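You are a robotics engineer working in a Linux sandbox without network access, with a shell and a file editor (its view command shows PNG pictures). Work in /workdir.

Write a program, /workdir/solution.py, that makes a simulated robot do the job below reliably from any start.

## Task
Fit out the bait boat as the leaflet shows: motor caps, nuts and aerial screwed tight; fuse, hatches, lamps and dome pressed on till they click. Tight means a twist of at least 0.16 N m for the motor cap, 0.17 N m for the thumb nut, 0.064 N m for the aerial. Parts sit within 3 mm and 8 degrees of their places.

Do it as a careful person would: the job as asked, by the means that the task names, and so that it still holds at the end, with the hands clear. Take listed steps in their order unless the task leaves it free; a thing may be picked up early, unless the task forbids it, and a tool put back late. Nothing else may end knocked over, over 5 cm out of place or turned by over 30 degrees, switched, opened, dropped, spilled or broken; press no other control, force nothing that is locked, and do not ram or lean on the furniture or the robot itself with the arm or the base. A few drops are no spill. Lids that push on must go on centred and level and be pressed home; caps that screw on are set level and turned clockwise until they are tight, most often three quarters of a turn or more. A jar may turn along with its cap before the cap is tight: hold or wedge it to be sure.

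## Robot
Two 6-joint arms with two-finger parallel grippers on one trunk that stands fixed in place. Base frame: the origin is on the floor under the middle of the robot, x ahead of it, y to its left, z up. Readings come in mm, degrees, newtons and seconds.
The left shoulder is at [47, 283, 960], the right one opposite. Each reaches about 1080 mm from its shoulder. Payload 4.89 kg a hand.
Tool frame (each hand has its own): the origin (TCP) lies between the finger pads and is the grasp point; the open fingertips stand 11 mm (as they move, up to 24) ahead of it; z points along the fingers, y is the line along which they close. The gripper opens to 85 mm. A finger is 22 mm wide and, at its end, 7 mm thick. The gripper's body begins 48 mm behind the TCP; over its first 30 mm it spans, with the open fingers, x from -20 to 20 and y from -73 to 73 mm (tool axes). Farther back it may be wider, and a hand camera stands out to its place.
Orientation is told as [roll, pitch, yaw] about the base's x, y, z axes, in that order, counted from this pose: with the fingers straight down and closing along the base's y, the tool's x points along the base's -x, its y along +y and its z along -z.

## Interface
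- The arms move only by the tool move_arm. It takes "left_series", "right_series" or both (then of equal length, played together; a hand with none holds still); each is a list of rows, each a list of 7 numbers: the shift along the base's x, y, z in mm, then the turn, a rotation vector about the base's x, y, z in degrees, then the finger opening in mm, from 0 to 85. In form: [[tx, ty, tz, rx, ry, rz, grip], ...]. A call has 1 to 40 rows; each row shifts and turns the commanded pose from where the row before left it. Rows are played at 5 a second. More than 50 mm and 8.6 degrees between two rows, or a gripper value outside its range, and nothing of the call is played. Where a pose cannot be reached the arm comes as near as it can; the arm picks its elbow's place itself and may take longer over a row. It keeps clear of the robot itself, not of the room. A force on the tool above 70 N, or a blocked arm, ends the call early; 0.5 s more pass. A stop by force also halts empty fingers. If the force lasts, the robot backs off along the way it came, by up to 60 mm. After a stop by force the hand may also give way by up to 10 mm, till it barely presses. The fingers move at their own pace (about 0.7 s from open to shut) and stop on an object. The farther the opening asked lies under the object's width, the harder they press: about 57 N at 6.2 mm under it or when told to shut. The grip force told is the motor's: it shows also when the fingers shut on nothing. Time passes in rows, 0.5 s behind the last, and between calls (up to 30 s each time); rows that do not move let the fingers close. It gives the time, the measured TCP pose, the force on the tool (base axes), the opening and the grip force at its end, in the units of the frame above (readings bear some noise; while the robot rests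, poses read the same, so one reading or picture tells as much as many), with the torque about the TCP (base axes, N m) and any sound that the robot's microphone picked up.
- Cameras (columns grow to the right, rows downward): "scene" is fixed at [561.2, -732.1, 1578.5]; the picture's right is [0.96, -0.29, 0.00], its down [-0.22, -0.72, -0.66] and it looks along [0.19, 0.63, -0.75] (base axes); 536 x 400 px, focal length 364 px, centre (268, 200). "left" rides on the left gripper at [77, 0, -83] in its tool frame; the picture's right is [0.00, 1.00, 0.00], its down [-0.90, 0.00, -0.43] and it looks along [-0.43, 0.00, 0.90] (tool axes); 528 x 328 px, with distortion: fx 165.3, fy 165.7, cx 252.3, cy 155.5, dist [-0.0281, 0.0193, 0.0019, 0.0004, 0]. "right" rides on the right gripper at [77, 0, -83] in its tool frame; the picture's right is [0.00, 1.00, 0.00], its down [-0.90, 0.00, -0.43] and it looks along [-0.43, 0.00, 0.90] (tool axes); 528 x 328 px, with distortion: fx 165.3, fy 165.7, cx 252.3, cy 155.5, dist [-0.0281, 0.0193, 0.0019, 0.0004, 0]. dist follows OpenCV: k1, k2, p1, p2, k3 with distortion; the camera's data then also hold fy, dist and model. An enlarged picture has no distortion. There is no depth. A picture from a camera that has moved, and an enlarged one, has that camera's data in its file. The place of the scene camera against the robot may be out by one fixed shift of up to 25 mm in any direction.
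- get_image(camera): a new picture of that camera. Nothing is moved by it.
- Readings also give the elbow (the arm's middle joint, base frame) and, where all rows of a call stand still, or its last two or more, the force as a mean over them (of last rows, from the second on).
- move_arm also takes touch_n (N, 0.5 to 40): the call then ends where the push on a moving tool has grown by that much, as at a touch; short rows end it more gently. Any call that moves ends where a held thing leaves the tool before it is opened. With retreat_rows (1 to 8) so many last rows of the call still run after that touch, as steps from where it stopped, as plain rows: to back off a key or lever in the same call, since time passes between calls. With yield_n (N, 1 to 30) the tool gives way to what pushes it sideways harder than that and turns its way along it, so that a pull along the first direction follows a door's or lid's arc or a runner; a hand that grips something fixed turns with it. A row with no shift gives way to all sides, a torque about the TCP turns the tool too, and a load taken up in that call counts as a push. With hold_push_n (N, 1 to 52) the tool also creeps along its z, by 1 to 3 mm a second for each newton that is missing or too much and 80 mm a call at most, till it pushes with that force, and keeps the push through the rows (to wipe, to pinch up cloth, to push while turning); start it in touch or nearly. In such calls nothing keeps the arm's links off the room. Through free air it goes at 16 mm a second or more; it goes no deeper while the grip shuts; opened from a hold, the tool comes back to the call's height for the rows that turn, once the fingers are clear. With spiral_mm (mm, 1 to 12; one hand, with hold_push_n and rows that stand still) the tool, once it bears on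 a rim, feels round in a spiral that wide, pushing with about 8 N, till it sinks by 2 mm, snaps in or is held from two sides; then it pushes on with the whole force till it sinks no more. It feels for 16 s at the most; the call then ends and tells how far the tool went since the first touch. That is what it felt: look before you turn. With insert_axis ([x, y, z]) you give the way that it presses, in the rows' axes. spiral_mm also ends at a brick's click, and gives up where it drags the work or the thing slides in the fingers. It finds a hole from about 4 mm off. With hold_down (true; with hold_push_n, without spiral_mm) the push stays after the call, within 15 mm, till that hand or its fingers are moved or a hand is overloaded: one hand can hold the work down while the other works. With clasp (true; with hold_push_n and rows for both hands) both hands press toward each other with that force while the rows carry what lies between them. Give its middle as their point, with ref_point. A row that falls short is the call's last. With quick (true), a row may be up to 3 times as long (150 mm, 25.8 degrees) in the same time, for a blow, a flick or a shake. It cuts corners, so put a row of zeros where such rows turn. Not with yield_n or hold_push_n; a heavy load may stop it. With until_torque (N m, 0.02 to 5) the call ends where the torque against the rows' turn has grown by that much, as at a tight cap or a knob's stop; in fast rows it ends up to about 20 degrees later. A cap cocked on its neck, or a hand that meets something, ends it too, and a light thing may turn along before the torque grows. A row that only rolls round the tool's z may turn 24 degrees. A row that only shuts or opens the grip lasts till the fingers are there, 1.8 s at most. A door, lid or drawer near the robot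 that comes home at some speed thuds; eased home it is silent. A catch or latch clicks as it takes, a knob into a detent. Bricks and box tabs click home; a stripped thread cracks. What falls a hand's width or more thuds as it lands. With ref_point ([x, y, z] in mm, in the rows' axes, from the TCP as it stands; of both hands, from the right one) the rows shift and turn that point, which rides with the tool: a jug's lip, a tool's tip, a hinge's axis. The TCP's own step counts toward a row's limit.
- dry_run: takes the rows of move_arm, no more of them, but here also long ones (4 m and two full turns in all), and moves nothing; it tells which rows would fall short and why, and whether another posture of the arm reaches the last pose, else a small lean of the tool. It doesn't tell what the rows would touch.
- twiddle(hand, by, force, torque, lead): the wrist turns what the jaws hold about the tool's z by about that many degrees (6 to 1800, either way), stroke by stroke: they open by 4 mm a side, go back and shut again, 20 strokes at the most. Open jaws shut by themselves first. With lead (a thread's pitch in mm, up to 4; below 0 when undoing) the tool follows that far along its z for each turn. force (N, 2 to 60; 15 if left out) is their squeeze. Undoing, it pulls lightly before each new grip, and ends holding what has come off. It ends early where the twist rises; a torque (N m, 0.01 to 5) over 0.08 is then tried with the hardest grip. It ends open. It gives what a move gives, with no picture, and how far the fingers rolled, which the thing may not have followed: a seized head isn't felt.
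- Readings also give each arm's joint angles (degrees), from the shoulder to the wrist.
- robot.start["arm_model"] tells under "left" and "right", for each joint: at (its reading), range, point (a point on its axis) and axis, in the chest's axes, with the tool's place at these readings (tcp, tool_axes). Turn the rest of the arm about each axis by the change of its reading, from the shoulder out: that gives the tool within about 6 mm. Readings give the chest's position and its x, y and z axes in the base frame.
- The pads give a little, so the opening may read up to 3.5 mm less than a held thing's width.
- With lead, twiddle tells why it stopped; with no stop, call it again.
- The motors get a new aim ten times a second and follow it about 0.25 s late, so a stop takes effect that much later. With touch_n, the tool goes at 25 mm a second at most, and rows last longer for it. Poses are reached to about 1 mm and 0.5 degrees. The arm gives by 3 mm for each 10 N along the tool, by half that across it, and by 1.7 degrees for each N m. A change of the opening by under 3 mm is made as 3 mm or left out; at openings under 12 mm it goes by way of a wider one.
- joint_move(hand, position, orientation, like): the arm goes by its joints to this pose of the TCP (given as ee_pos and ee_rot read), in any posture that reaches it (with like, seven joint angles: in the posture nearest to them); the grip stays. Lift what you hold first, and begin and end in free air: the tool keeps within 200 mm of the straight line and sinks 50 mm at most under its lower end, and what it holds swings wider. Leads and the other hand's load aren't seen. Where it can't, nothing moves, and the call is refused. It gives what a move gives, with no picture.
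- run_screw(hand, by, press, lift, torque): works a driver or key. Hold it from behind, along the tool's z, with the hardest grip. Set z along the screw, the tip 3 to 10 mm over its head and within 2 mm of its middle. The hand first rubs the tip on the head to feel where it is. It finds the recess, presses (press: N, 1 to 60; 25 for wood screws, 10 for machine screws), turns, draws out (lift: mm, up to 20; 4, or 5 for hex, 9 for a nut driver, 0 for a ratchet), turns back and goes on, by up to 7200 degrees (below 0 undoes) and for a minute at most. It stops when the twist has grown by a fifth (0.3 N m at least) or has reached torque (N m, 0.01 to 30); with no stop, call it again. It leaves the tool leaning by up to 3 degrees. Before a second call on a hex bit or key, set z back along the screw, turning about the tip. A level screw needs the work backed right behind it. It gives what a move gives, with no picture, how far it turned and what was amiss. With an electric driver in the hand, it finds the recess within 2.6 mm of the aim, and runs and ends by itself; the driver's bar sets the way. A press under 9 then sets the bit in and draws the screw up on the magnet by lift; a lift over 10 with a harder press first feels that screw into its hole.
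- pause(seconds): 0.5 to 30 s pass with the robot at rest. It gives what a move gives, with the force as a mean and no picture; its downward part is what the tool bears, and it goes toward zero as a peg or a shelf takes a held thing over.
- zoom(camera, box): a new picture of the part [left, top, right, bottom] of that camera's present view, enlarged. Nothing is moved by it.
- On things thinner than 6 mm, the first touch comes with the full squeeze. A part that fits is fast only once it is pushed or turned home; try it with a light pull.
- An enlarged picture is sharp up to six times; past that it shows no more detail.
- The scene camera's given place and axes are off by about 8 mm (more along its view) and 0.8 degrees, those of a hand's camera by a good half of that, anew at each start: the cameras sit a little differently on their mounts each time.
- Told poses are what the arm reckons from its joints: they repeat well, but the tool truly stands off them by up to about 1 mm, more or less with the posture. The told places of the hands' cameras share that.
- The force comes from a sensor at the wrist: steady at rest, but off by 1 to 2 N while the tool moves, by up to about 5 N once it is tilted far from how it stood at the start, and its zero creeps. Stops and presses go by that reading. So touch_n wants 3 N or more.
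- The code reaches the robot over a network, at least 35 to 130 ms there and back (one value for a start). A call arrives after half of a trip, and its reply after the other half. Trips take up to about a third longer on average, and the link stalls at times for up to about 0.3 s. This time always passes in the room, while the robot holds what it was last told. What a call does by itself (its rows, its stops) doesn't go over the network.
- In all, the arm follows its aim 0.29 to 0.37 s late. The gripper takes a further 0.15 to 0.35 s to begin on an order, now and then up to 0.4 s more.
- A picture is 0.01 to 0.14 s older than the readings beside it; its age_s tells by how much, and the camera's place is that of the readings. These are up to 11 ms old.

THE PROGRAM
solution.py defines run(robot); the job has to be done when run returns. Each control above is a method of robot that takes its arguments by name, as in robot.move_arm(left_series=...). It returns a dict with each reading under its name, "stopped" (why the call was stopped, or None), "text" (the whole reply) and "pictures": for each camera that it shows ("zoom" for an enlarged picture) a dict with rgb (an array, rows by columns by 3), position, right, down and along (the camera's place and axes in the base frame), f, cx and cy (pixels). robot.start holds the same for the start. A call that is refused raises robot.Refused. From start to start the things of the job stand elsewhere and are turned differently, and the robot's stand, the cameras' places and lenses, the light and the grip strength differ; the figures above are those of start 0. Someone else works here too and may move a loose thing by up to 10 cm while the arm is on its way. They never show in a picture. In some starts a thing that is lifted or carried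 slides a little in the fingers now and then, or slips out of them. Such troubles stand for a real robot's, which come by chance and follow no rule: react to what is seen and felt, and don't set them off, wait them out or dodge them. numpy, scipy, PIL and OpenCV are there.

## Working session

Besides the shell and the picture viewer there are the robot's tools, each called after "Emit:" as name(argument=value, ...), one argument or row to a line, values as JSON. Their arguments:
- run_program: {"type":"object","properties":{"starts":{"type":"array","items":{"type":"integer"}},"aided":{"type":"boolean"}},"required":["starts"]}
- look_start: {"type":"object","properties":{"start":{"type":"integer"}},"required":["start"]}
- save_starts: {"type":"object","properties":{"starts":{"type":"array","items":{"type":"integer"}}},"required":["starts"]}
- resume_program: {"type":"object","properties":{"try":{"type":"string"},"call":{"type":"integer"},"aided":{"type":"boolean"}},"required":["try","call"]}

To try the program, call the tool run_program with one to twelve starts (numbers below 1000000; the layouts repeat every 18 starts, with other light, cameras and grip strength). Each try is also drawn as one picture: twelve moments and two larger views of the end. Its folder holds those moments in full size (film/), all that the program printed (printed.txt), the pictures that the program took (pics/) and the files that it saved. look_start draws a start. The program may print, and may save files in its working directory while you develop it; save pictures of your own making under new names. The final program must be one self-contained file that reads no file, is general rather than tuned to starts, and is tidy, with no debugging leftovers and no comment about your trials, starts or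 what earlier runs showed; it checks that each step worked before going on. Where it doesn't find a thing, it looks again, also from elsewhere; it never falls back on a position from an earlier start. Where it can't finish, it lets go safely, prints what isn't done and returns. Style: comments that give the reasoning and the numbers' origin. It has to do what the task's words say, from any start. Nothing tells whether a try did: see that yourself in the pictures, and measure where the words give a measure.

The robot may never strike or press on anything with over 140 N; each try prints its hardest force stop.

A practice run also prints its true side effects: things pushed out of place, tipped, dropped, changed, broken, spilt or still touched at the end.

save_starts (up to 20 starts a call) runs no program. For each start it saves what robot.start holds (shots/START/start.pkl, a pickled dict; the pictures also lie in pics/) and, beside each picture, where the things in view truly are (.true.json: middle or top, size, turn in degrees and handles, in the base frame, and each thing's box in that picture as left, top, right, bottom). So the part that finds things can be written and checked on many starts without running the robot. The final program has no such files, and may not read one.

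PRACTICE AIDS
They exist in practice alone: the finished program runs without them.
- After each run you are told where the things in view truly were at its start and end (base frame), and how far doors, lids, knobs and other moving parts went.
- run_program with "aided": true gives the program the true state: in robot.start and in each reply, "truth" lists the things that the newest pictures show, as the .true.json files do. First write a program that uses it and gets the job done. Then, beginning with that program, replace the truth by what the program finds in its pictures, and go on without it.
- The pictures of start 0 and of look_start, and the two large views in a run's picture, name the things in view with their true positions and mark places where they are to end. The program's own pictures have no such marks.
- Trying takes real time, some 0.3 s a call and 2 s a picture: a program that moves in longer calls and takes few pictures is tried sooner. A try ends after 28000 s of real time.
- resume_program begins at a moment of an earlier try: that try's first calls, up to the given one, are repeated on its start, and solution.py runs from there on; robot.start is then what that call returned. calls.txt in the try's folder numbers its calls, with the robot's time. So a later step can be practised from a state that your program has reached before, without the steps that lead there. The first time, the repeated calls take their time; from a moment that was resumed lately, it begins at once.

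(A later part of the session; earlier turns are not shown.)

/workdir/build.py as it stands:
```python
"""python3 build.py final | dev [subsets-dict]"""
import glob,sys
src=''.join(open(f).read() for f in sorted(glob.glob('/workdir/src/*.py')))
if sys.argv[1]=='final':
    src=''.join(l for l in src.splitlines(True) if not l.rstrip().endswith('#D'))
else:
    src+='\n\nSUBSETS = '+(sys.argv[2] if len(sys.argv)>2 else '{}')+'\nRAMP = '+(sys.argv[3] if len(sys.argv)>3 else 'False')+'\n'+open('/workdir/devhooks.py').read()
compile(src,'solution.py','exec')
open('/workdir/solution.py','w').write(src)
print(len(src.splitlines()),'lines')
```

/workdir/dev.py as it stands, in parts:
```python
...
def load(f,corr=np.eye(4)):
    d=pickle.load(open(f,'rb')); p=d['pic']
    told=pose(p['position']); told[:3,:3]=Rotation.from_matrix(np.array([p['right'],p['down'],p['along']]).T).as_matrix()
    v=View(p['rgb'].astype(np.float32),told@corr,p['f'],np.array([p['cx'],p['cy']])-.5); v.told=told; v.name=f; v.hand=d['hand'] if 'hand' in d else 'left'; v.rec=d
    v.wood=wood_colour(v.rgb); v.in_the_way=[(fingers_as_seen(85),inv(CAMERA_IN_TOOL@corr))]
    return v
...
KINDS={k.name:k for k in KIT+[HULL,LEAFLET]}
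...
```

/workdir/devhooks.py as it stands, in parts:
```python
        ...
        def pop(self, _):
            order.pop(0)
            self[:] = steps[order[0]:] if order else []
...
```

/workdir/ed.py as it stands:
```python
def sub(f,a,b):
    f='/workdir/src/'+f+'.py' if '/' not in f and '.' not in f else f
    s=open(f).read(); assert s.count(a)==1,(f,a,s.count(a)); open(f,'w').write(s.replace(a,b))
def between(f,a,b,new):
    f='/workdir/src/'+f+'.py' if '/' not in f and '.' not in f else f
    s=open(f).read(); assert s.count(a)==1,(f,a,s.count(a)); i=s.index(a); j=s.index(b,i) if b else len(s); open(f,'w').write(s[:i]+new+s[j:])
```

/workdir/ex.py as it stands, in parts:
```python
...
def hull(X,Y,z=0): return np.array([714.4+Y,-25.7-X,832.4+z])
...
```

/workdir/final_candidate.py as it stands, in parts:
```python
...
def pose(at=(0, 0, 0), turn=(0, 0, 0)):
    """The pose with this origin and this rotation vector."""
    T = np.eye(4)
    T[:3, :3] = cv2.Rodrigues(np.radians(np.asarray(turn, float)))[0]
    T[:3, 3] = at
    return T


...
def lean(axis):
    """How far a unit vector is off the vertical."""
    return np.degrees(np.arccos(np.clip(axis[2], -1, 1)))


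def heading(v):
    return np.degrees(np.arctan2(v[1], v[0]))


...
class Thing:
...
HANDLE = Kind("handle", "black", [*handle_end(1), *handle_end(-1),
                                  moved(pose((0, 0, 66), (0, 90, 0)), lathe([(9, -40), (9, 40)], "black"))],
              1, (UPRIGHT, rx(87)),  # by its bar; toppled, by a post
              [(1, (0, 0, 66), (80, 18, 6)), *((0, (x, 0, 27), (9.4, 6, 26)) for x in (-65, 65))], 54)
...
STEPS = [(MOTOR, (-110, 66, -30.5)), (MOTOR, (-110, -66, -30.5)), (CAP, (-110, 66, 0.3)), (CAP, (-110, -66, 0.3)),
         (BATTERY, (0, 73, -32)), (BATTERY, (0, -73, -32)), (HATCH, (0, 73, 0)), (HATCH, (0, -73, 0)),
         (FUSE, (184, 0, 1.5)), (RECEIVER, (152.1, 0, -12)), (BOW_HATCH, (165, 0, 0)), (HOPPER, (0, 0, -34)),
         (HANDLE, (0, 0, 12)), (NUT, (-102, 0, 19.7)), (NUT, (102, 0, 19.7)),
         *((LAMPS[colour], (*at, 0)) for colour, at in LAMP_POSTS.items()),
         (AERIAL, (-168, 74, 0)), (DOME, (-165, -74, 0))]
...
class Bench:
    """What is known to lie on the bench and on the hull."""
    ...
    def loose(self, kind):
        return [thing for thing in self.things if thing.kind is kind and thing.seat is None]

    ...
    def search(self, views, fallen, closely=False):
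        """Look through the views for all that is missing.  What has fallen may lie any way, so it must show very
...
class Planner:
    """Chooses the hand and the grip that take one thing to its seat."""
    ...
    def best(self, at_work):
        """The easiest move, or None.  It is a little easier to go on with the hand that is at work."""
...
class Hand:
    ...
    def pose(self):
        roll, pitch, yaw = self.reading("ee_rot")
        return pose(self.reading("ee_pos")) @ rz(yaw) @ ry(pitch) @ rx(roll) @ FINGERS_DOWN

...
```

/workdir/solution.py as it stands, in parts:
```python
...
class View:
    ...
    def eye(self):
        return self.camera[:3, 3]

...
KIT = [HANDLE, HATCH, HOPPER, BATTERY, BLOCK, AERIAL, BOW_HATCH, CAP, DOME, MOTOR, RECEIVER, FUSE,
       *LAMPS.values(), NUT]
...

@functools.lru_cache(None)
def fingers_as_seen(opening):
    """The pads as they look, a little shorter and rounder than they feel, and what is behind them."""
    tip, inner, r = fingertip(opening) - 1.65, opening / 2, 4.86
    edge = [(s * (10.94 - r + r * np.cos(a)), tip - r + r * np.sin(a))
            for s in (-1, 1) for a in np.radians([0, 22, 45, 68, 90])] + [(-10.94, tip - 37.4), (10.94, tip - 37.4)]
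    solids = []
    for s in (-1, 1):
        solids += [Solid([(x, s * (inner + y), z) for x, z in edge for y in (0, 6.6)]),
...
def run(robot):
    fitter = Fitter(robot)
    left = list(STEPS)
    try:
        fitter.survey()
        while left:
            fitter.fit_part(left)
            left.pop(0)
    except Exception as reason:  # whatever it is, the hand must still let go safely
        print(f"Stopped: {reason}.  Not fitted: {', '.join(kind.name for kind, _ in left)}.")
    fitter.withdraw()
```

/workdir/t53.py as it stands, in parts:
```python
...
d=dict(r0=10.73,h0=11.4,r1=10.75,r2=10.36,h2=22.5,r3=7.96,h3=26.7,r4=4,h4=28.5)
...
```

```bash
cd /workdir && cat > e18.py <<'EOF'
from ed import *
sub('e_plan','''@functools.lru_cache(None)
def bites(kind, *footings):
    """The ways to take the part that suit all these footings: within 60 degrees of straight down, and as
    deep as they allow."""
    found = []
    ups = np.array([up for up, _ in footings], float)
    for (axis, middle, size), angle in itertools.product(kind.pinches, range(0, 360, 15)):
''','''def is_overhung(kind, pinch, up):
    """Whether the part itself is in the way of fingers that come down on either side of this box."""
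    axis, middle, size = pinch
    away = kind.skin - middle
    beside = np.abs(away[:, axis]) - size[axis] / 2
    in_line = np.abs(away @ np.cross(np.eye(3)[axis], up)) < 11
    return ((beside > 2.5) & (beside < 20) & in_line & (away @ up > 0)).any()


@functools.lru_cache(None)
def bites(kind, *footings):
    """The ways to take the part from the first of these footings that suit them all: within 60 degrees of
    straight down, and as deep as they allow."""
    found = []
    ups = np.array([up for up, _ in footings], float)
    pinches = [pinch for pinch in kind.pinches if not is_overhung(kind, pinch, ups[0])]
    for (axis, middle, size), angle in itertools.product(pinches, range(0, 360, 15)):
''')
EOF
python3 e18.py && python3 build.py final && cat > t66.py <<'EOF'
exec(open('/workdir/solution.py').read())
ch=np.random.default_rng(0)
for k in KIT:
    for r in k.rests:
        print(k.name, r[2,:3].round(2), [int(is_overhung(k,p,r[2,:3])) for p in k.pinches]) if any(is_overhung(k,p,r[2,:3]) for p in k.pinches if abs(r[2,p[0]])<.4) else None
    n=0;m=0
    for T in Rotation.random(300,ch).as_matrix():
        for p in k.pinches:
            if abs(T[2,p[0]])<.4: m+=1; n+=is_overhung(k,p,T[2])
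    print('  ',k.name,n,m)
EOF
python3 t66.py; cat t34.py; head -30 soak1.txt | cut -c1-250
```

```text
2151 lines
handle [0. 0. 1.] [0, 1, 1]
   handle 135 356
   battery hatch 0 252
   hopper 0 243
   battery 0 255
   block 0 0
   aerial 12 118
   bow hatch 0 346
   motor cap 0 110
   dome 0 112
   motor 0 113
   receiver 0 362
   fuse 0 243
   white lamp 0 124
   green lamp 0 130
   red lamp 0 119
   thumb nut 0 110
"""planner soak: t34.py VARIANTS [layouts]"""
import os; os.environ['OMP_NUM_THREADS']='1'; os.environ['OPENBLAS_NUM_THREADS']='1'
exec(open('/workdir/dev.py').read())
import time,multiprocessing as mp
cv2.setNumThreads(1)
L=pickle.load(open('layouts.pkl','rb'))
tl=lambda T:int(round(lean(-T[:3,2])))
def one(a):
    st,seed=a; rng=np.random.default_rng(seed*100+st)
    B=Bench(L[st][0][1]@pose((*rng.normal(0,2,2),0),(0,0,rng.normal(0,.8)))); B.things+=[Thing(KINDS[n],T.copy()) for n,T in L[st][1:]]
    B.search([],False); out=[]; work='left'; bad=False
    for kind,at in STEPS:
        if not B.loose(kind): continue
        txt=kind.name+':'
        if kind in (MOTOR,BATTERY):
            rest=STEPS[STEPS.index((kind,at)):]
            for k,(k2,a2) in enumerate(rest):
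                for t in B.loose(k2):
                  for _ in range(3):
                    m=way_out(B,t,pose(a2),rest[:k])
                    if not m: break
                    out.append(f'[OUT@{kind.name} {k2.name} {"SLIDE" if m.bite is None else "~"*int(m.bite.cost>=5)}{m.hand[0]}{tl(m.pick)} {m.cost:.0f} {m.target[:2,3].round()}]'); t.pose=m.target
        if seed and kind is not AERIAL and rng.random()<.5:
            t=B.loose(kind)[0]; R=Relief(B,t)
            for _ in range(100):
                a=rng.uniform(0,6.28); d=rng.uniform(40,100)*np.array([np.cos(a),np.sin(a),0]); T=nudged(t.pose,t.middle,np.r_[d,0,0,rng.uniform(-20,20)])
                P=apply(T,kind.skin); P[:,2]=B.level
                if R.gap(P,R.wide)>-1 and P[:,0].min()>440 and P[:,0].max()<1020 and np.abs(P[:,1]).max()<640: t.pose=T; txt+='*'; break
        for k in range(4):
            ms=[(Planner(B,t,pose(at)).best(work),t) for t in B.loose(kind)]; ms=[m for m in ms if m[0]]
            if not ms:
                t=B.loose(kind)[0]; txt+=f'NONE{t.middle[:2].round()}'; bad=True; break
            m,t=min(ms,key=lambda m:m[0].cost); work=m.hand
            if m.bite is None: txt+='SLIDE>'; t.pose=m.target; continue
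            txt+='~'*int(m.bite.cost>=5)+f'{m.hand[0]}{tl(m.pick)}/{tl(m.target@m.bite.tool)}({m.cost:.0f})'; t.pose=m.target
            if m.to_seat: break
            txt+='>'
        else: bad=True; txt+='LOOP'
        t.seat=pose(at); t.pose=B.hull.pose@t.seat
        if kind.tight:
            g=screw_grip(B,t,work); work=g[1]
            if not np.isfinite(g[0]) or g[4]<75: txt+=f' SCREW{g[4]}/{g[0]:.0f}'; bad=True
        if kind.clicks and not np.isfinite(min(pressing_pose(B,h,apply(t.pose,kind.top)+kind.proud*UP)[0] for h in SIDE)): txt+=' NOPRESS'; bad=True
        if 'N' in txt or 'O' in txt or 'S' in txt or (not seed and ('>' in txt or m.cost>(13 if 'lamp' in txt or 'fuse' in txt else 4))): out.append(txt)
    return f'{st}/{seed} '+' '.join(out) if out else None
if __name__=='__main__':
    jobs=[(st,s) for s in range(*eval(sys.argv[1])) for st in ([int(a) for a in sys.argv[2:]] or sorted(L))]
    for r in mp.Pool(os.cpu_count()).imap(one,jobs):
        if r: print(r,flush=True)
3/1 dome:*NONE[907.  -3.]
8/2 receiver:*NONE[918. -24.]
11/2 battery hatch:*NONE[816. 100.]
12/2 battery hatch:*NONE[857.  34.]
10/4 receiver:*NONE[960.  12.]
10/5 receiver:*NONE[992.   3.]
12/5 battery hatch:*NONE[858.  -4.] hopper:*NONE[ 572. -116.]
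3/6 dome:*NONE[926.  26.]
6/6 hopper:*NONE[ 527. -119.]
12/7 hopper:*NONE[ 566. -105.]
13/7 hopper:*NONE[ 533. -145.]
5/10 dome:*NONE[857.  -8.]
12/10 battery hatch:NONE[879. -28.]
5/11 dome:*NONE[860.   9.]
11/11 battery hatch:*NONE[827. -18.]
8/12 thumb nut:NONE[647. -43.]
10/13 receiver:*NONE[965. -15.]
3/14 dome:*NONE[940. -15.]
11/16 battery hatch:*NONE[816.  -1.]
1/21 hopper:*NONE[ 586. -185.]
10/21 receiver:*NONE[982.  16.]
```

```bash
cd /workdir && head -5 dev.py | cut -c1-200; time python3 t34.py 0,1 > soak_new0.txt; cut -c1-330 soak_new0.txt
```

```text
import pickle,glob,sys,os
from PIL import Image
def note(*a): print(*a)
for _f in sorted(glob.glob('/workdir/src/*.py')): exec(compile(open(_f).read(),_f,'exec'))
np.set_printoptions(precision=2,suppress=True,linewidth=170)
0/0 [OUT@motor dome SLIDEl26 10 [983. 240.]] fuse:r45/45(13) thumb nut:~l10/10(14)>r0/0(2) red lamp:r30/60(13) aerial:l30/30(8) dome:l15/15(4)
1/0 [OUT@motor dome r0 8 [552. 184.]] fuse:r0/0(16)>r45/45(13) red lamp:~r0/0(22)>r45/45(11) aerial:r15/15(4)
2/0 thumb nut:r15/15(5) white lamp:r15/15(16)>l45/45(11) aerial:r15/15(4) dome:r15/15(4)
3/0 fuse:r30/60(14) white lamp:r0/0(14)>r45/45(11) green lamp:~r0/0(22)>r45/45(11) aerial:l15/15(4) dome:r30/30(8)
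4/0 fuse:r30/60(14) aerial:l15/15(5) dome:l15/15(4)
5/0 fuse:r30/60(15) red lamp:r0/0(14)>r45/45(11) aerial:r15/15(4) dome:r15/15(6)
6/0 battery hatch:~l20/20(24)>l0/0(0) fuse:r30/60(14) white lamp:r0/0(14)>l45/45(11) aerial:r15/15(4)
7/0 fuse:r0/0(16)>r45/45(13) red lamp:r0/0(15)>r45/45(11) aerial:r15/15(4)
8/0 [OUT@motor thumb nut ~l10 14 [672. 225.]] fuse:l0/0(16)>l45/45(13) white lamp:r15/15(16)>l45/45(11) green lamp:r30/60(13) red lamp:r0/0(14)>r45/45(11) aerial:r15/15(5)
9/0 fuse:r0/0(16)>r45/45(13) white lamp:r30/60(14) green lamp:r0/0(14)>r45/45(11) red lamp:r0/0(15)>r45/45(11) aerial:l15/15(4)
10/0 fuse:r45/45(13) receiver:~r20/20(16)>r0/0(0) white lamp:r30/60(13) green lamp:~r10/10(24)>r45/45(11) red lamp:r0/0(14)>r45/45(11) aerial:l15/15(4)
11/0 battery hatch:~l10/10(13)>l0/0(0) hopper:r45/45(12) green lamp:r0/0(14)>r45/45(11) red lamp:r0/0(14)>r45/45(11)
12/0 red lamp:r0/0(14)>r45/45(11)
13/0 fuse:r0/0(16)>r45/45(13) aerial:r15/15(4)
14/0 fuse:r30/60(14) green lamp:r0/0(14)>r45/45(11) red lamp:r0/0(14)>r45/45(11)
15/0 [OUT@motor dome l0 7 [683. 309.]] fuse:r45/45(13) green lamp:r0/0(14)>r45/45(11) aerial:r15/15(5)
16/0 battery hatch:l30/30(5) fuse:r30/60(15) aerial:l15/15(5)
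17/0 fuse:~r0/0(22)>r45/45(13) hopper:r30/30(7) aerial:r15/15(5)
real	4m18.608s
user	8m22.102s
sys	0m6.393s
```

```bash
cd /workdir && python3 build.py dev && (timeout 560 python3 mock.py 5 slip=3 move=6 2>&1 | sort | uniq -c | tail -8); grep -n -A8 "MOVE handle" mockrun/log.txt | head -40; python3 build.py final
```

```text
2233 lines
      1 Stopped: the handle could not be fitted.  Not fitted: handle, thumb nut, thumb nut, white lamp, green lamp, red lamp, aerial, dome.
      2 handle: it isn't where it was seen
     12 handle: the fingers didn't close on it as they should
      1 motor: the motor slipped out of the fingers
      1 moved handle
      1 sim 847 real 154 pictures 102
350: 601.7 MOVE handle right cost 33.7 to bench lean 37 37 [592.83  36.09 778.94]
351- 605.8    [v084]
352- 605.8 review handle [ 0.2  -0.36] 0.81 0.56 True
353- 605.8 seen [593.03  35.73 778.94] [ 0.2  -0.36  0.  ] -0.0
354- 612.0 came down [-0.04 -0.02  0.03] 78.0 [0. 0. 0.] None
355- 612.0    [v085]
356- 612.0 still there? 0.0 0.27
357- 612.0 TROUBLE handle it isn't where it was seen
358- 613.6 looking for ['handle'] at [579.5   23.2  741.44]
--
361: 620.1 MOVE handle right cost 34.5 to bench lean 31 31 [592.8   35.96 778.94]
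362- 622.6    [v087]
363- 622.6 review handle [-0.05 -0.14] 0.76 0.36 True
364- 622.6 seen [592.75  35.82 778.94] [-0.05 -0.14 -0.  ] -0.1
365- 629.2 came down [ 0.07  0.04 -0.02] 68.0 [0. 0. 0.] None
366- 629.2    [v088]
367- 629.2 still there? 0.2 0.2
368- 629.9 gripped 56.734045071322626 for 63.0 [0. 0. 0.]
369- 630.6 TROUBLE handle the fingers didn't close on it as they should
370: 632.2 MOVE handle left cost 34.0 to bench lean 37 37 [592.75  35.82 778.94]
371- 645.0    [v089]
372- 645.0 review handle [ 0.23 -0.09] 0.81 0.57 True
373- 645.0 seen [592.98  35.73 778.94] [ 0.23 -0.09  0.  ] -0.0
374- 651.2 came down [ 0.02 -0.02  0.03] 78.0 [0. 0. 0.] None
375- 651.2    [v090]
376- 651.2 still there? 0.0 0.27
377- 651.2 TROUBLE handle it isn't where it was seen
378- 652.8 looking for ['handle'] at [579.5   23.2  741.44]
--
381: 659.9 MOVE handle left cost 34.5 to bench lean 31 31 [592.84  35.75 778.94]
382- 662.6    [v092]
383- 662.6 review handle [-0.01  0.07] 0.76 0.36 True
384- 662.6 seen [592.83  35.82 778.94] [-0.01  0.07 -0.  ] -0.0
385- 669.2 came down [-0.02 -0.07  0.08] 68.0 [0. 0. 0.] None
386- 669.9 gripped 56.737263525578925 for 63.0 [0. 0. 0.]
387- 670.6 TROUBLE handle the fingers didn't close on it as they should
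388: 672.2 MOVE handle left cost 37.5 to bench lean 43 43 [592.83  35.82 778.94]
389- 675.7    [v093]
390- 675.7 review handle [-0.07  0.09] 0.62 0.15 True
391- 675.7 seen [592.76  35.91 778.94] [-0.07  0.09 -0.  ] 0.0
2151 lines
```

```bash
cd /workdir && cat > t67.py <<'EOF'
import os; os.environ['OMP_NUM_THREADS']='1'
exec(open('/workdir/dev.py').read())
L=pickle.load(open('layouts.pkl','rb'))
tl=lambda T:int(round(lean(-T[:3,2])))
for st in (5,0):
    B=Bench(L[st][0][1]); B.things+=[Thing(KINDS[n],T.copy()) for n,T in L[st][1:]]; B.search([],False)
    for kind,at in STEPS[:12]:
        t=B.loose(kind)[0]; t.seat=pose(at); t.pose=B.hull.pose@t.seat
    t=B.loose(HANDLE)[0]; print(st,'hull',B.hull.pose[:2,3].round(),'handle',t.middle.round(),heading(t.pose[:3,0]))
    for gap in (15,20,25,30,35,40,45,50):
        t.pose=B.hull.pose@pose((0,-105-gap,-92))
        m=Planner(B,t,pose(STEPS[12][1])).best('right')
        print(gap, m and (m.hand,round(m.cost,1),m.bite and m.bite.width,m.bite and round(m.bite.cost,1),tl(m.pick),m.to_seat))
EOF
python3 t67.py
```

```text
5 hull [715. -26.] handle [568.  56. 779.] 93.14713306874013
15 ('right', np.float64(35.8), np.float64(51.0), np.float64(22.7), 44, False)
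20 ('right', np.float64(31.9), np.float64(51.0), np.float64(21.7), 36, False)
25 ('right', np.float64(20.8), np.float64(18.0), np.float64(8.8), 28, False)
30 ('right', np.float64(14.3), np.float64(18.0), np.float64(7.7), 20, False)
35 ('right', np.float64(14.0), np.float64(18.0), np.float64(7.7), 20, False)
40 ('right', np.float64(11.3), np.float64(18.0), np.float64(6.4), 10, False)
45 ('right', np.float64(10.6), np.float64(18.0), np.float64(5.7), 10, False)
50 ('right', np.float64(9.7), np.float64(18.0), np.float64(5.0), 0, False)
0 hull [815.  24.] handle [643. 102. 779.] 85.86605094053638
15 ('right', np.float64(35.6), np.float64(51.0), np.float64(22.7), 44, False)
20 ('right', np.float64(31.9), np.float64(51.0), np.float64(21.7), 36, False)
25 ('right', np.float64(20.8), np.float64(18.0), np.float64(8.8), 28, False)
30 ('right', np.float64(14.3), np.float64(18.0), np.float64(7.7), 20, False)
35 ('right', np.float64(14.0), np.float64(18.0), np.float64(7.7), 20, False)
40 ('right', np.float64(11.3), np.float64(18.0), np.float64(6.4), 10, False)
45 ('right', np.float64(10.6), np.float64(18.0), np.float64(5.7), 10, False)
50 ('right', np.float64(9.6), np.float64(18.0), np.float64(5.0), 0, False)
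```

```bash
cd /workdir && python3 build.py final && cp solution.py final_v1.py && awk 'length>120' solution.py | wc -l && grep -c '#D' solution.py; sed -n '1,6p;100,112p' runs/020_start38/calls.txt | cut -c1-260; grep -c -i snap runs/020_start38/calls.txt; cat runs/020_start38/printed.txt | head
```

```text
2151 lines
0
0
1 1.6 s move_arm
2 4.4 s move_arm
3 5.3 s move_arm
4 9.1 s move_arm
5 9.2 s zoom
6 13.3 s move_arm
100 257.6 s move_arm
101 264.8 s move_arm
102 264.9 s zoom
103 265.0 s zoom
104 266.8 s move_arm
105 269.7 s move_arm
106 271.0 s move_arm
107 272.1 s move_arm
108 273.5 s move_arm
109 273.6 s zoom
110 275.5 s move_arm
111 280.5 s move_arm
112 282.0 s move_arm
0
```

```bash
cd /workdir && cat > e19.py <<'EOF'
from ed import *
sub('g_work','''            left.pop(0)
''','''            left.pop(0)
        print("The boat is fitted out.")
''')
EOF
python3 e19.py && python3 build.py final && cp solution.py final_v1.py && tail -16 solution.py && (timeout 500 python3 mock.py 12 2>&1 | tail -4)
```

```text
2152 lines
        with contextlib.suppress(Trouble):
            self.travel(hand.park)


def run(robot):
    fitter = Fitter(robot)
    left = list(STEPS)
    try:
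        fitter.survey()
        while left:
            fitter.fit_part(left)
            left.pop(0)
        print("The boat is fitted out.")
    except Exception as reason:  # whatever it is, the hand must still let go safely
        print(f"Stopped: {reason}.  Not fitted: {', '.join(kind.name for kind, _ in left)}.")
    fitter.withdraw()
Stopped: the aerial is nowhere to be seen.  Not fitted: aerial, dome.
sim 1007 real 139 pictures 131
```

```bash
cd /workdir && tail -3 mock_15.txt mock_8.txt; python3 - <<'EOF'
import pickle
L=pickle.load(open('/workdir/layouts.pkl','rb'))
for st in sorted(L): print(st,len(L[st]),[(n,T[:3,3].round().tolist()) for n,T in L[st] if n in('aerial','block')])
EOF
```

```text
0 23 [('block', [678.0, -362.0, 741.0]), ('aerial', [676.0, -386.0, 757.0])]
1 23 [('block', [553.0, -470.0, 741.0]), ('aerial', [542.0, -492.0, 757.0])]
2 23 [('block', [557.0, -424.0, 741.0]), ('aerial', [567.0, -446.0, 757.0])]
3 23 [('block', [634.0, -334.0, 740.0]), ('aerial', [628.0, -358.0, 756.0])]
4 23 [('block', [654.0, -322.0, 741.0]), ('aerial', [665.0, -345.0, 757.0])]
5 23 [('block', [613.0, -390.0, 741.0]), ('aerial', [613.0, -415.0, 757.0])]
6 23 [('block', [497.0, -407.0, 741.0]), ('aerial', [493.0, -431.0, 757.0])]
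7 23 [('block', [519.0, -372.0, 740.0]), ('aerial', [513.0, -395.0, 756.0])]
8 23 [('block', [635.0, -458.0, 741.0]), ('aerial', [628.0, -482.0, 757.0])]
9 22 [('block', [590.0, -342.0, 741.0]), ('aerial', [593.0, -367.0, 757.0])]
10 23 [('block', [631.0, -302.0, 740.0]), ('aerial', [640.0, -326.0, 756.0])]
11 23 [('block', [542.0, -549.0, 743.0]), ('aerial', [547.0, -569.0, 759.0])]
12 21 []
13 23 [('block', [551.0, -398.0, 742.0]), ('aerial', [544.0, -422.0, 758.0])]
14 23 [('block', [665.0, -452.0, 741.0]), ('aerial', [665.0, -478.0, 757.0])]
15 23 [('block', [597.0, -314.0, 741.0]), ('aerial', [608.0, -336.0, 757.0])]
16 23 [('block', [664.0, -326.0, 741.0]), ('aerial', [655.0, -350.0, 757.0])]
17 23 [('block', [667.0, -497.0, 741.0]), ('aerial', [667.0, -522.0, 757.0])]tail: option used in invalid context -- 3
```

Emit:
run_program(
  starts=[1801,3608,5412,7217],
)

```text
start 1801: the program ran to its end; ended at 2558 s after 803 calls; force stops 0; side effects: none; picture: runs/021_start1801/film.png
truly, at the start (base frame, mm): drive motor middle [721.0, 270.0, 767.0], turned -104.0 degrees; battery pack middle [649.0, 253.0, 766.0], turned -93.0 degrees; drive motor middle [531.0, 382.0, 767.0], turned 22.0 degrees; battery pack middle [746.0, 425.0, 766.0], turned -7.0 degrees; receiver middle [729.0, -510.0, 756.0], turned 142.0 degrees; bait hopper middle [531.0, -231.0, 768.0], turned 90.0 degrees; carry handle middle [503.0, 40.0, 777.0], turned -89.0 degrees; motor cap middle [539.0, 260.0, 754.0], turned -109.0 degrees; battery hatch middle [904.0, 288.0, 752.0], turned -103.0 degrees; thumb nut middle [946.0, -285.0, 745.0], turned 78.0 degrees; motor cap middle [608.0, 355.0, 754.0], turned 16.0 degrees; battery hatch middle [830.0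, -342.0, 752.0], turned -120.0 degrees; thumb nut middle [559.0, 35.0, 745.0], turned 65.0 degrees; fuse middle [497.0, -342.0, 744.0], turned -8.0 degrees; bow hatch middle [719.0, -410.0, 753.0], turned -90.0 degrees; red lamp middle [565.0, -114.0, 751.0], turned 99.0 degrees
truly, at the end (base frame, mm): drive motor middle [650.0, 87.0, 829.0], turned 117.0 degrees; battery pack middle [643.0, -23.0, 826.0], turned 90.0 degrees; drive motor middle [782.0, 87.0, 829.0], turned 82.0 degrees; battery pack middle [788.0, -23.0, 826.0], turned 90.0 degrees; receiver middle [715.0, -176.0, 836.0], turned 90.0 degrees; bait hopper middle [717.0, -22.0, 826.0], turned 89.0 degrees; carry handle middle [716.0, -23.0, 881.0], turned -90.0 degrees; motor cap middle [651.0, 87.0, 847.0], turned -61.0 degrees; battery hatch middle [789.0, -24.0, 845.0], turned -91.0 degrees; thumb nut middle [717.0, 78.0, 857.0], turned -75.0 degrees; motor cap middle [783.0, 86.0, 847.0], turned 4.0 degrees; battery hatch middle [643.0, -23.0, 845.0], turned 90.0 degrees; thumb nut middle [715.0, -126.0, 857.0], turned -42.0 degrees; fuse middle [716.0, -208.0, 836.0], turned 90.0 degrees; bow hatch middle [715.0, -189.0, 845.0], turned 90.0 degrees; red lamp middle [789.0, -124.0, 847.0], turned -116.0 degrees
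handle: it doesn't sit on its seat as it should
aerial: the aerial slipped out of the fingers
The boat is fitted out.

start 3608: the program ran to its end; ended at 1708 s after 686 calls; force stops 0; side effects: none; picture: runs/021_start3608/film.png
truly, at the start (base frame, mm): drive motor middle [615.0, -178.0, 767.0], turned 83.0 degrees; battery pack middle [648.0, 434.0, 766.0], turned 72.0 degrees; drive motor middle [608.0, 27.0, 767.0], turned -86.0 degrees; battery pack middle [778.0, 424.0, 766.0], turned 55.0 degrees; receiver middle [913.0, -124.0, 756.0], turned 144.0 degrees; bait hopper middle [575.0, -339.0, 768.0], turned 133.0 degrees; carry handle middle [561.0, 41.0, 777.0], turned -92.0 degrees; motor cap middle [614.0, 272.0, 754.0], turned 178.0 degrees; battery hatch middle [963.0, 227.0, 752.0], turned -161.0 degrees; thumb nut middle [647.0, -43.0, 745.0], turned -90.0 degrees; motor cap middle [760.0, 252.0, 754.0], turned -6.0 degrees; battery hatch middle [789.0, -406.0, 752.0], turned -85.0 degrees; thumb nut middle [706.0, -509.0, 745.0], turned 9.0 degrees; fuse middle [620.0, -239.0, 744.0], turned -177.0 degrees; bow hatch middle [685.0, -326.0, 753.0], turned 117.0 degrees; red lamp middle [830.0, -308.0, 751.0], turned 159.0 degrees
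truly, at the end (base frame, mm): drive motor middle [698.0, 85.0, 829.0], turned -24.0 degrees; battery pack middle [691.0, -25.0, 826.0], turned 90.0 degrees; drive motor middle [830.0, 85.0, 829.0], turned -25.0 degrees; battery pack middle [838.0, -25.0, 826.0], turned 90.0 degrees; bait hopper middle [764.0, -25.0, 826.0], turned -90.0 degrees; carry handle middle [765.0, -26.0, 881.0], turned -90.0 degrees; motor cap middle [830.0, 85.0, 847.0], turned -177.0 degrees; battery hatch middle [691.0, -25.0, 845.0], turned -90.0 degrees; thumb nut middle [764.0, 77.0, 857.0], turned 52.0 degrees; motor cap middle [698.0, 85.0, 847.0], turned 44.0 degrees; battery hatch middle [837.0, -25.0, 845.0], turned -90.0 degrees; thumb nut middle [765.0, -127.0, 857.0], turned -96.0 degrees; fuse middle [765.0, -209.0, 836.0], turned 90.0 degrees; bow hatch middle [765.0, -190.0, 845.0], turned 90.0 degrees; red lamp middle [839.0, -125.0, 847.0], turned -114.0 degrees; green lamp middle [691.0, -125.0, 847.0], turned 116.0 degrees
motor: the fingers didn't close on it as they should
motor: it isn't where it was seen
receiver: the fingers didn't close on it as they should
The boat is fitted out.

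start 5412: the program ran to its end; ended at 3769 s after 894 calls; force stops 0; side effects: none; picture: runs/021_start5412/film.png
truly, at the start (base frame, mm): drive motor middle [677.0, 505.0, 767.0], turned 90.0 degrees; battery pack middle [572.0, 474.0, 766.0], turned -78.0 degrees; drive motor middle [563.0, 274.0, 767.0], turned -164.0 degrees; battery pack middle [674.0, 374.0, 766.0], turned -74.0 degrees; receiver middle [525.0, -525.0, 756.0], turned 89.0 degrees; bait hopper middle [520.0, -108.0, 768.0], turned -83.0 degrees; carry handle middle [546.0, 73.0, 777.0], turned -100.0 degrees; motor cap middle [558.0, 360.0, 754.0], turned -1.0 degrees; battery hatch middle [918.0, 339.0, 752.0], turned -14.0 degrees; thumb nut middle [515.0, -251.0, 745.0], turned -41.0 degrees; motor cap middle [778.0, 316.0, 754.0], turned -41.0 degrees; battery hatch middle [900.0, -85.0, 752.0], turned 87.0 degrees; thumb nut middle [726.0, -314.0, 745.0], turned -71.0 degrees; fuse middle [505.0, -197.0, 744.0], turned 101.0 degrees; bow hatch middle [830.0, -368.0, 753.0], turned -177.0 degrees; red lamp middle [576.0, -209.0, 751.0], turned -39.0 degrees
truly, at the end (base frame, mm): drive motor middle [649.0, 136.0, 829.0], turned -79.0 degrees; battery pack middle [789.0, 25.0, 826.0], turned 90.0 degrees; drive motor middle [782.0, 135.0, 829.0], turned -105.0 degrees; battery pack middle [642.0, 26.0, 826.0], turned 90.0 degrees; receiver middle [715.0, -128.0, 836.0], turned -90.0 degrees; bait hopper middle [715.0, 24.0, 826.0], turned 90.0 degrees; carry handle middle [648.0, 26.0, 856.0], turned -93.0 degrees; motor cap middle [781.0, 135.0, 847.0], turned -9.0 degrees; battery hatch middle [788.0, 25.0, 845.0], turned 90.0 degrees; thumb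 nut middle [515.0, -251.0, 745.0], turned -41.0 degrees; motor cap middle [649.0, 135.0, 847.0], turned -7.0 degrees; battery hatch middle [642.0, 25.0, 845.0], turned 89.0 degrees; thumb nut middle [726.0, -314.0, 745.0], turned -71.0 degrees; fuse middle [715.0, -159.0, 837.0], turned 90.0 degrees; bow hatch middle [714.0, -140.0, 845.0], turned 90.0 degrees; red lamp middle [576.0, -209.0, 751.0], turned -39.0 degrees
receiver: it isn't where it was seen
receiver: it isn't where it was seen
handle: it doesn't sit on its seat as it should
Stopped: the handle is nowhere to be seen.  Not fitted: handle, thumb nut, thumb nut, white lamp, green lamp, red lamp, aerial, dome.

start 7217: the program ran to its end; ended at 1640 s after 690 calls; force stops 1, the hardest at 70 N; side effects: none; picture: runs/021_start7217/film.png
truly, at the start (base frame, mm): drive motor middle [673.0, 377.0, 767.0], turned -103.0 degrees; battery pack middle [869.0, 371.0, 766.0], turned 60.0 degrees; drive motor middle [919.0, 171.0, 767.0], turned -31.0 degrees; battery pack middle [611.0, 323.0, 766.0], turned -176.0 degrees; receiver middle [780.0, -486.0, 756.0], turned 52.0 degrees; bait hopper middle [602.0, -167.0, 768.0], turned -89.0 degrees; carry handle middle [613.0, 82.0, 777.0], turned -96.0 degrees; motor cap middle [663.0, 451.0, 754.0], turned -153.0 degrees; battery hatch middle [760.0, 278.0, 752.0], turned -10.0 degrees; thumb nut middle [585.0, -76.0, 745.0], turned -57.0 degrees; motor cap middle [571.0, 246.0, 754.0], turned -144.0 degrees; battery hatch middle [953.0, -378.0, 752.0], turned 64.0 degrees; thumb nut middle [556.0, -325.0, 745.0], turned -55.0 degrees; fuse middle [624.0, -480.0, 744.0], turned -44.0 degrees; bow hatch middle [795.0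, -361.0, 753.0], turned -12.0 degrees; red lamp middle [869.0, -439.0, 751.0], turned -136.0 degrees
truly, at the end (base frame, mm): drive motor middle [700.0, 86.0, 829.0], turned -115.0 degrees; battery pack middle [839.0, -26.0, 826.0], turned -90.0 degrees; drive motor middle [832.0, 85.0, 829.0], turned 102.0 degrees; battery pack middle [693.0, -24.0, 826.0], turned -90.0 degrees; receiver middle [765.0, -177.0, 836.0], turned 90.0 degrees; bait hopper middle [764.0, -24.0, 826.0], turned 90.0 degrees; carry handle middle [765.0, -25.0, 881.0], turned -91.0 degrees; motor cap middle [832.0, 85.0, 847.0], turned 90.0 degrees; battery hatch middle [838.0, -25.0, 845.0], turned 90.0 degrees; thumb nut middle [766.0, 77.0, 857.0], turned 82.0 degrees; motor cap middle [700.0, 86.0, 847.0], turned -96.0 degrees; battery hatch middle [692.0, -24.0, 845.0], turned 90.0 degrees; thumb nut middle [765.0, -127.0, 857.0], turned -135.0 degrees; fuse middle [766.0, -209.0, 836.0], turned 90.0 degrees; bow hatch middle [765.0, -190.0, 845.0], turned -90.0 degrees; red lamp middle [839.0, -125.0, 847.0], turned -74.0 degrees
motor: the motor slipped out of the fingers
motor: the motor slipped out of the fingers
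motor: the fingers didn't close on it as they should
motor: it isn't where it was seen
The boat is fitted out.
```

View /workdir/runs/021_start5412/film.png

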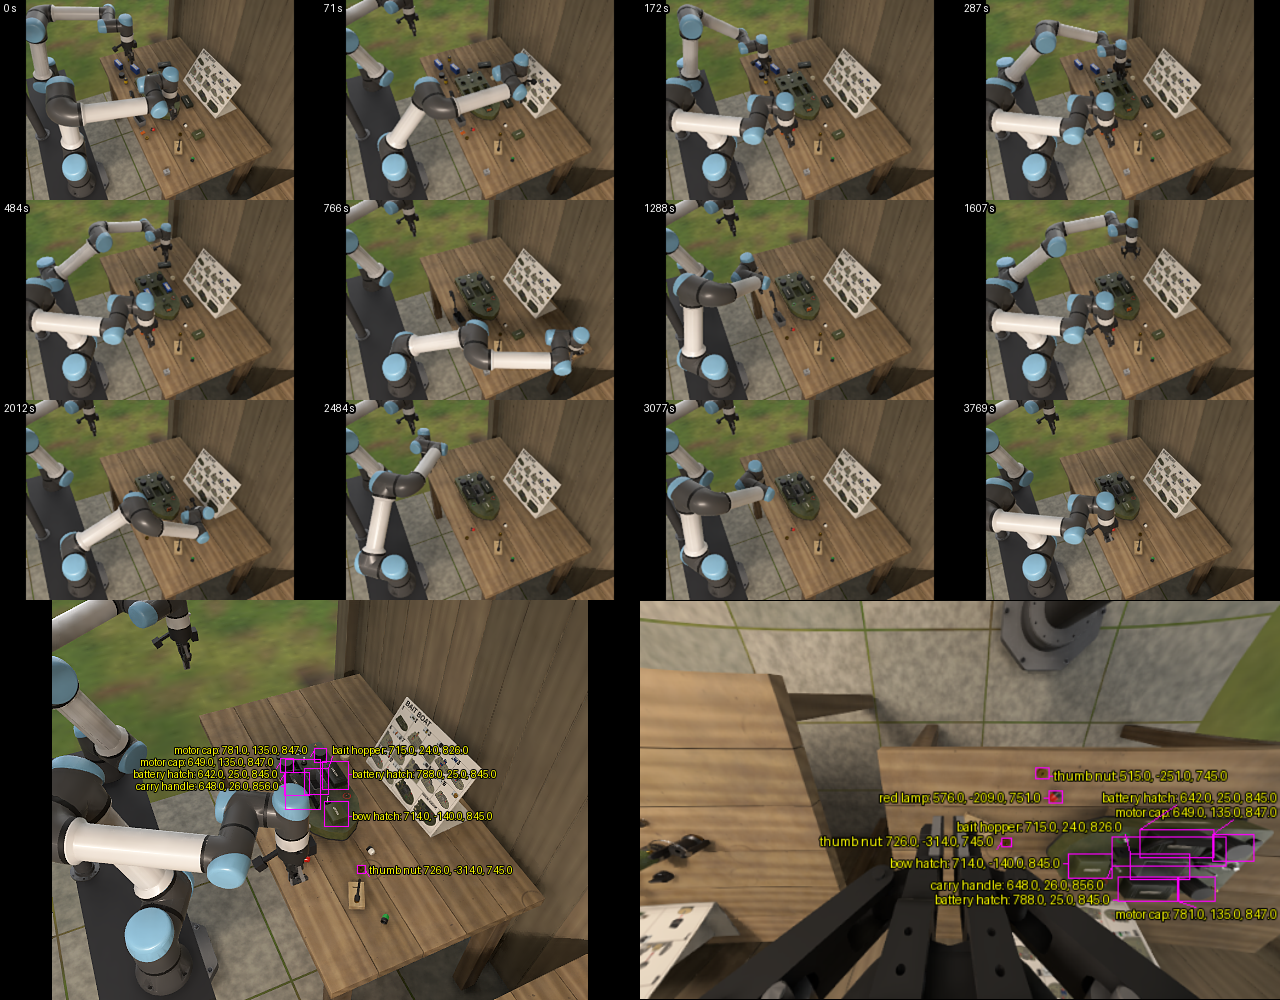

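```bash
cd /workdir; ls runs/021_start5412 runs/021_start5412/film; ls runs/021_start5412/pics | wc -l; ls runs/021_start5412/pics | head -8; for s in 1801 3608 5412 7217; do ls runs/021_start$s/pics | wc -l; done; du -sh runs
```

```text
runs/021_start5412:
calls.txt
film
film.png
pics
printed.txt
solution.py

runs/021_start5412/film:
00_0s.png
01_71s.png
02_172s.png
03_287s.png
04_484s.png
05_766s.png
06_1288s.png
07_1607s.png
08_2012s.png
09_2484s.png
10_3077s.png
11_3769s.png
686
000_left.json
000_left.png
000_right.json
000_right.png
000_scene.json
000_scene.png
006_zoom.json
006_zoom.png
372
250
686
256
1.2G	runs
```

```bash
cd /workdir && cat mont.py | head -20; cat runs/021_start5412/pics/006_zoom.json | head -c 700; echo; awk '$2>=1380 && $2<=1640' runs/021_start5412/calls.txt | awk '{printf "%s:%s:%s ", $1,$2,substr($4,1,1)}'; echo; ls runs/021_start5412/pics | grep png | tr '\n' ' ' | cut -c1-3000
```

```text
import sys
from PIL import Image
def mont(files,out,cols=3,scale=1):
    ims=[Image.open(f).convert('RGB') for f in files]
    ims=[i.resize((int(i.width*scale),int(i.height*scale)),Image.LANCZOS) for i in ims]
    w=max(i.width for i in ims);h=max(i.height for i in ims)
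    rows=(len(ims)+cols-1)//cols
    M=Image.new('RGB',(w*cols,h*rows))
    for k,i in enumerate(ims): M.paste(i,((k%cols)*w,(k//cols)*h))
    M.save(out)
if __name__=='__main__':
    mont(sys.argv[4:],sys.argv[1],int(sys.argv[2]),float(sys.argv[3]))
{"position": [743.0, 96.9, 1197.6], "right": [0.9841, 0.1776, -0.0025], "down": [0.1537, -0.8442, 0.5135], "along": [0.089, -0.5058, -0.8581], "f": 287.8, "cx": 264.8, "cy": 274.8, "age_s": 0.019}
400:1388.8:m 401:1389.9:m 402:1390.0:z 403:1397.8:m 404:1397.8:z 405:1401.3:m 406:1401.3:z 407:1406.0:m 408:1406.0:z 409:1427.7:m 410:1427.7:z 411:1436.1:m 412:1436.1:z 413:1441.6:m 414:1441.7:z 415:1446.0:m 416:1446.0:z 417:1466.0:m 418:1466.0:z 419:1474.8:m 420:1477.6:m 421:1477.7:z 422:1484.7:m 423:1484.7:z 424:1489.4:m 425:1489.4:z 426:1494.3:m 427:1494.3:z 428:1514.9:m 429:1515.0:z 430:1524.4:m 431:1524.4:z 432:1530.1:m 433:1530.1:z 434:1535.4:m 435:1535.4:z 436:1543.3:m 437:1543.3:z 438:1565.3:m 439:1565.3:z 440:1572.5:m 441:1572.6:z 442:1577.5:m 443:1577.5:z 444:1585.4:m 445:1585.5:z 446:1606.5:m 447:1606.6:z 448:1613.6:m 449:1613.6:z 450:1621.0:m 451:1621.1:z 452:1626.0:m 453:1626.0:z 454:1630.7:m 455:1630.7:z 
000_left.png 000_right.png 000_scene.png 006_zoom.png 008_zoom.png 009_zoom.png 012_zoom.png 014_zoom.png 017_zoom.png 020_zoom.png 024_zoom.png 025_zoom.png 028_zoom.png 030_zoom.png 033_zoom.png 036_zoom.png 039_zoom.png 042_zoom.png 045_zoom.png 048_zoom.png 050_zoom.png 053_zoom.png 057_zoom.png 060_zoom.png 063_zoom.png 071_zoom.png 072_zoom.png 079_zoom.png 081_zoom.png 090_zoom.png 091_zoom.png 097_zoom.png 100_zoom.png 108_zoom.png 109_zoom.png 115_zoom.png 136_zoom.png 144_zoom.png 145_zoom.png 151_zoom.png 172_zoom.png 177_zoom.png 181_zoom.png 182_zoom.png 188_zoom.png 190_zoom.png 196_zoom.png 199_zoom.png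 200_zoom.png 206_zoom.png 209_zoom.png 214_zoom.png 217_zoom.png 218_zoom.png 229_zoom.png 234_zoom.png 238_zoom.png 239_zoom.png 248_zoom.png 256_zoom.png 257_zoom.png 264_zoom.png 268_zoom.png 270_zoom.png 272_zoom.png 274_zoom.png 277_zoom.png 279_zoom.png 281_zoom.png 283_zoom.png 286_zoom.png 288_zoom.png 290_zoom.png 292_zoom.png 294_zoom.png 296_zoom.png 299_zoom.png 302_zoom.png 304_zoom.png 306_zoom.png 309_zoom.png 311_zoom.png 313_zoom.png 315_zoom.png 317_zoom.png 320_zoom.png 323_zoom.png 325_zoom.png 327_zoom.png 329_zoom.png 332_zoom.png 334_zoom.png 336_zoom.png 338_zoom.png 340_zoom.png 343_zoom.png 345_zoom.png 347_zoom.png 349_zoom.png 351_zoom.png 353_zoom.png 356_zoom.png 358_zoom.png 360_zoom.png 363_zoom.png 365_zoom.png 368_zoom.png 370_zoom.png 372_zoom.png 374_zoom.png 377_zoom.png 380_zoom.png 382_zoom.png 384_zoom.png 386_zoom.png 388_zoom.png 390_zoom.png 392_zoom.png 396_zoom.png 398_zoom.png 400_zoom.png 402_zoom.png 404_zoom.png 406_zoom.png 408_zoom.png 411_zoom.png 416_zoom.png 419_zoom.png 421_zoom.png 423_zoom.png 425_zoom.png 427_zoom.png 430_zoom.png 432_zoom.png 434_zoom.png 436_zoom.png 438_zoom.png 440_zoom.png 442_zoom.png 444_zoom.png 447_zoom.png 449_zoom.png 452_zoom.png 454_zoom.png 456_zoom.png 458_zoom.png 460_zoom.png 463_zoom.png 465_zoom.png 467_zoom.png 469_zoom.png 472_zoom.png 474_zoom.png 476_zoom.png 478_zoom.png 481_zoom.png 483_zoom.png 485_zoom.png 487_zoom.png 489_zoom.png 491_zoom.png 493_zoom.png 495_zoom.png 497_zoom.png 500_zoom.png 502_zoom.png 504_zoom.png 506_zoom.png 508_zoom.png 511_zoom.png 513_zoom.png 515_zoom.png 517_zoom.png 519_zoom.png 522_zoom.png 525_zoom.png 527_zoom.png 529_zoom.png 531_zoom.png 533_zoom.png 535_zoom.png 537_zoom.png 539_zoom.png 543_zoom.png 545_zoom.png 547_zoom.png 549_zoom.png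 551_zoom.png 553_zoom.png 555_zoom.png 557_zoom.png 559_zoom.png 561_zoom.png 563_zoom.png 566_zoom.png 568_zoom.png 570_zoom.png 577_zoom.png 578_zoom.png 583_zoom.png 587_zoom.png 590_zoom.png 592_zoom.png 594_zoom.png 596_zoom.png 604_zoom.png 605_zoom.png 610_zoom.png 617_zoom.png 618_zoom.png 624_zoom.png 626_zoom.png 631_zoom.png 634_zoom.png 635_zoom.png 641_zoom.png 659_zoom.png 664_zoom.png 667_zoom.png 668_zoom.png 674_zoom.png 676_zoom.png 681_zoom.png 684_zoom.png 685_zoom.png 691_zoom.png 692_zoom.png 701_zoom.png 703_zoom.png 712_zoom.png 715_zoom
```

```bash
cd /workdir && cat > sheet.py <<'EOF'
"""sheet.py RUN cols scale n n ... -> v/a.png"""
import sys,json
from PIL import Image,ImageDraw
run,cols,sc=sys.argv[1],int(sys.argv[2]),float(sys.argv[3]); ns=sys.argv[4:]
ims=[]
for n in ns:
    i=Image.open(f'runs/{run}/pics/{int(n):03d}_zoom.png').convert('RGB'); i=i.resize((int(i.width*sc),int(i.height*sc)),Image.LANCZOS)
    ImageDraw.Draw(i).text((3,3),n,fill=(255,255,0)); ims.append(i)
w=max(i.width for i in ims);h=max(i.height for i in ims); M=Image.new('RGB',(w*cols,h*((len(ims)+cols-1)//cols)))
for k,i in enumerate(ims): M.paste(i,((k%cols)*w,(k//cols)*h))
M.save('v/a.png')
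EOF
python3 - <<'EOF'
import glob,json,os
for f in sorted(glob.glob('/workdir/runs/021_start5412/pics/*_zoom.json'),key=lambda f:int(os.path.basename(f).split('_')[0])):
    n=int(os.path.basename(f).split('_')[0]); d=json.load(open(f))
    if 655<n<730: print(n,d['position'],d['f'])
EOF
awk '$1>=640 && $1<=730' runs/021_start5412/calls.txt | awk '{printf "%s:%s:%s ", $1,$2,substr($4,1,1)}'
```

```text
659 [511.5, -33.1, 948.1] 299.5
664 [511.4, -34.4, 884.3] 217.0
667 [714.2, -54.0, 996.9] 217.0
668 [714.2, -54.0, 996.9] 283.3
674 [713.4, -50.6, 1051.5] 326.9
676 [531.4, -2.9, 967.7] 216.1
681 [532.0, -2.8, 903.7] 217.0
684 [714.1, -51.7, 1051.2] 217.0
685 [714.1, -51.7, 1051.1] 311.5
691 [717.1, -49.1, 1049.8] 217.0
692 [717.1, -49.1, 1049.8] 313.8
701 [715.3, -58.4, 1113.5] 235.0
703 [640.9, 32.4, 1184.0] 426.5
712 [770.7, 24.8, 1066.4] 287.8
715 [689.1, 97.5, 1080.9] 287.8
717 [561.4, 24.0, 1081.7] 287.8
719 [689.2, -49.4, 1081.5] 287.8
721 [941.6, -134.5, 1065.1] 287.8
723 [485.5, -134.6, 1064.6] 287.8
725 [460.7, 69.7, 1012.4] 287.8
727 [333.6, -3.5, 1012.3] 287.8
729 [461.9, -76.9, 1012.4] 287.8
640:2206.0:m 641:2207.1:m 642:2209.2:m 643:2209.3:z 644:2214.4:m 645:2214.5:z 646:2218.8:m 647:2221.2:m 648:2223.9:m 649:2224.8:m 650:2226.6:m 651:2227.7:m 652:2233.8:m 653:2233.9:z 654:2245.9:m 655:2247.2:m 656:2247.3:z 657:2251.9:m 658:2251.9:z 659:2256.6:m 660:2256.7:z 661:2290.2:m 662:2290.3:z 663:2297.8:m 664:2297.9:z 665:2308.6:m 666:2308.6:z 667:2313.3:m 668:2313.3:z 669:2318.3:m 670:2318.3:z 671:2357.0:m 672:2358.3:m 673:2358.3:z 674:2367.2:m 675:2367.2:z 676:2370.3:m 677:2370.4:z 678:2375.2:m 679:2375.3:z 680:2410.0:m 681:2410.1:z 682:2419.5:m 683:2419.5:z 684:2424.2:m 685:2424.3:z 686:2428.9:m 687:2429.0:z 688:2464.5:m 689:2464.5:z 690:2473.3:m 691:2473.3:z 692:2483.5:m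 693:2483.6:z 694:2487.8:m 695:2487.8:z 696:2492.6:m 697:2492.7:z 698:2529.5:m 699:2536.5:m 700:2536.6:z 701:2544.0:m 702:2544.1:z 703:2552.7:m 704:2552.8:z 705:2557.5:m 706:2557.5:z 707:2562.8:m 708:2562.8:z 709:2601.5:m 710:2602.9:m 711:2603.0:z 712:2609.7:m 713:2609.8:z 714:2614.4:m 715:2614.5:z 716:2619.2:m 717:2619.2:z 718:2654.3:m 719:2654.4:z 720:2664.4:m 721:2664.4:z 722:2669.7:m 723:2669.7:z 724:2674.4:m 725:2674.4:z 726:2713.1:m 727:2714.1:m 728:2714.2:z 729:2721.4:m 730:2721.4:z 
```

```bash
cd /workdir && python3 sheet.py 021_start5412 3 0.8 676 681 684 685 691 692 701 703 712
```

```text
(no output)
```

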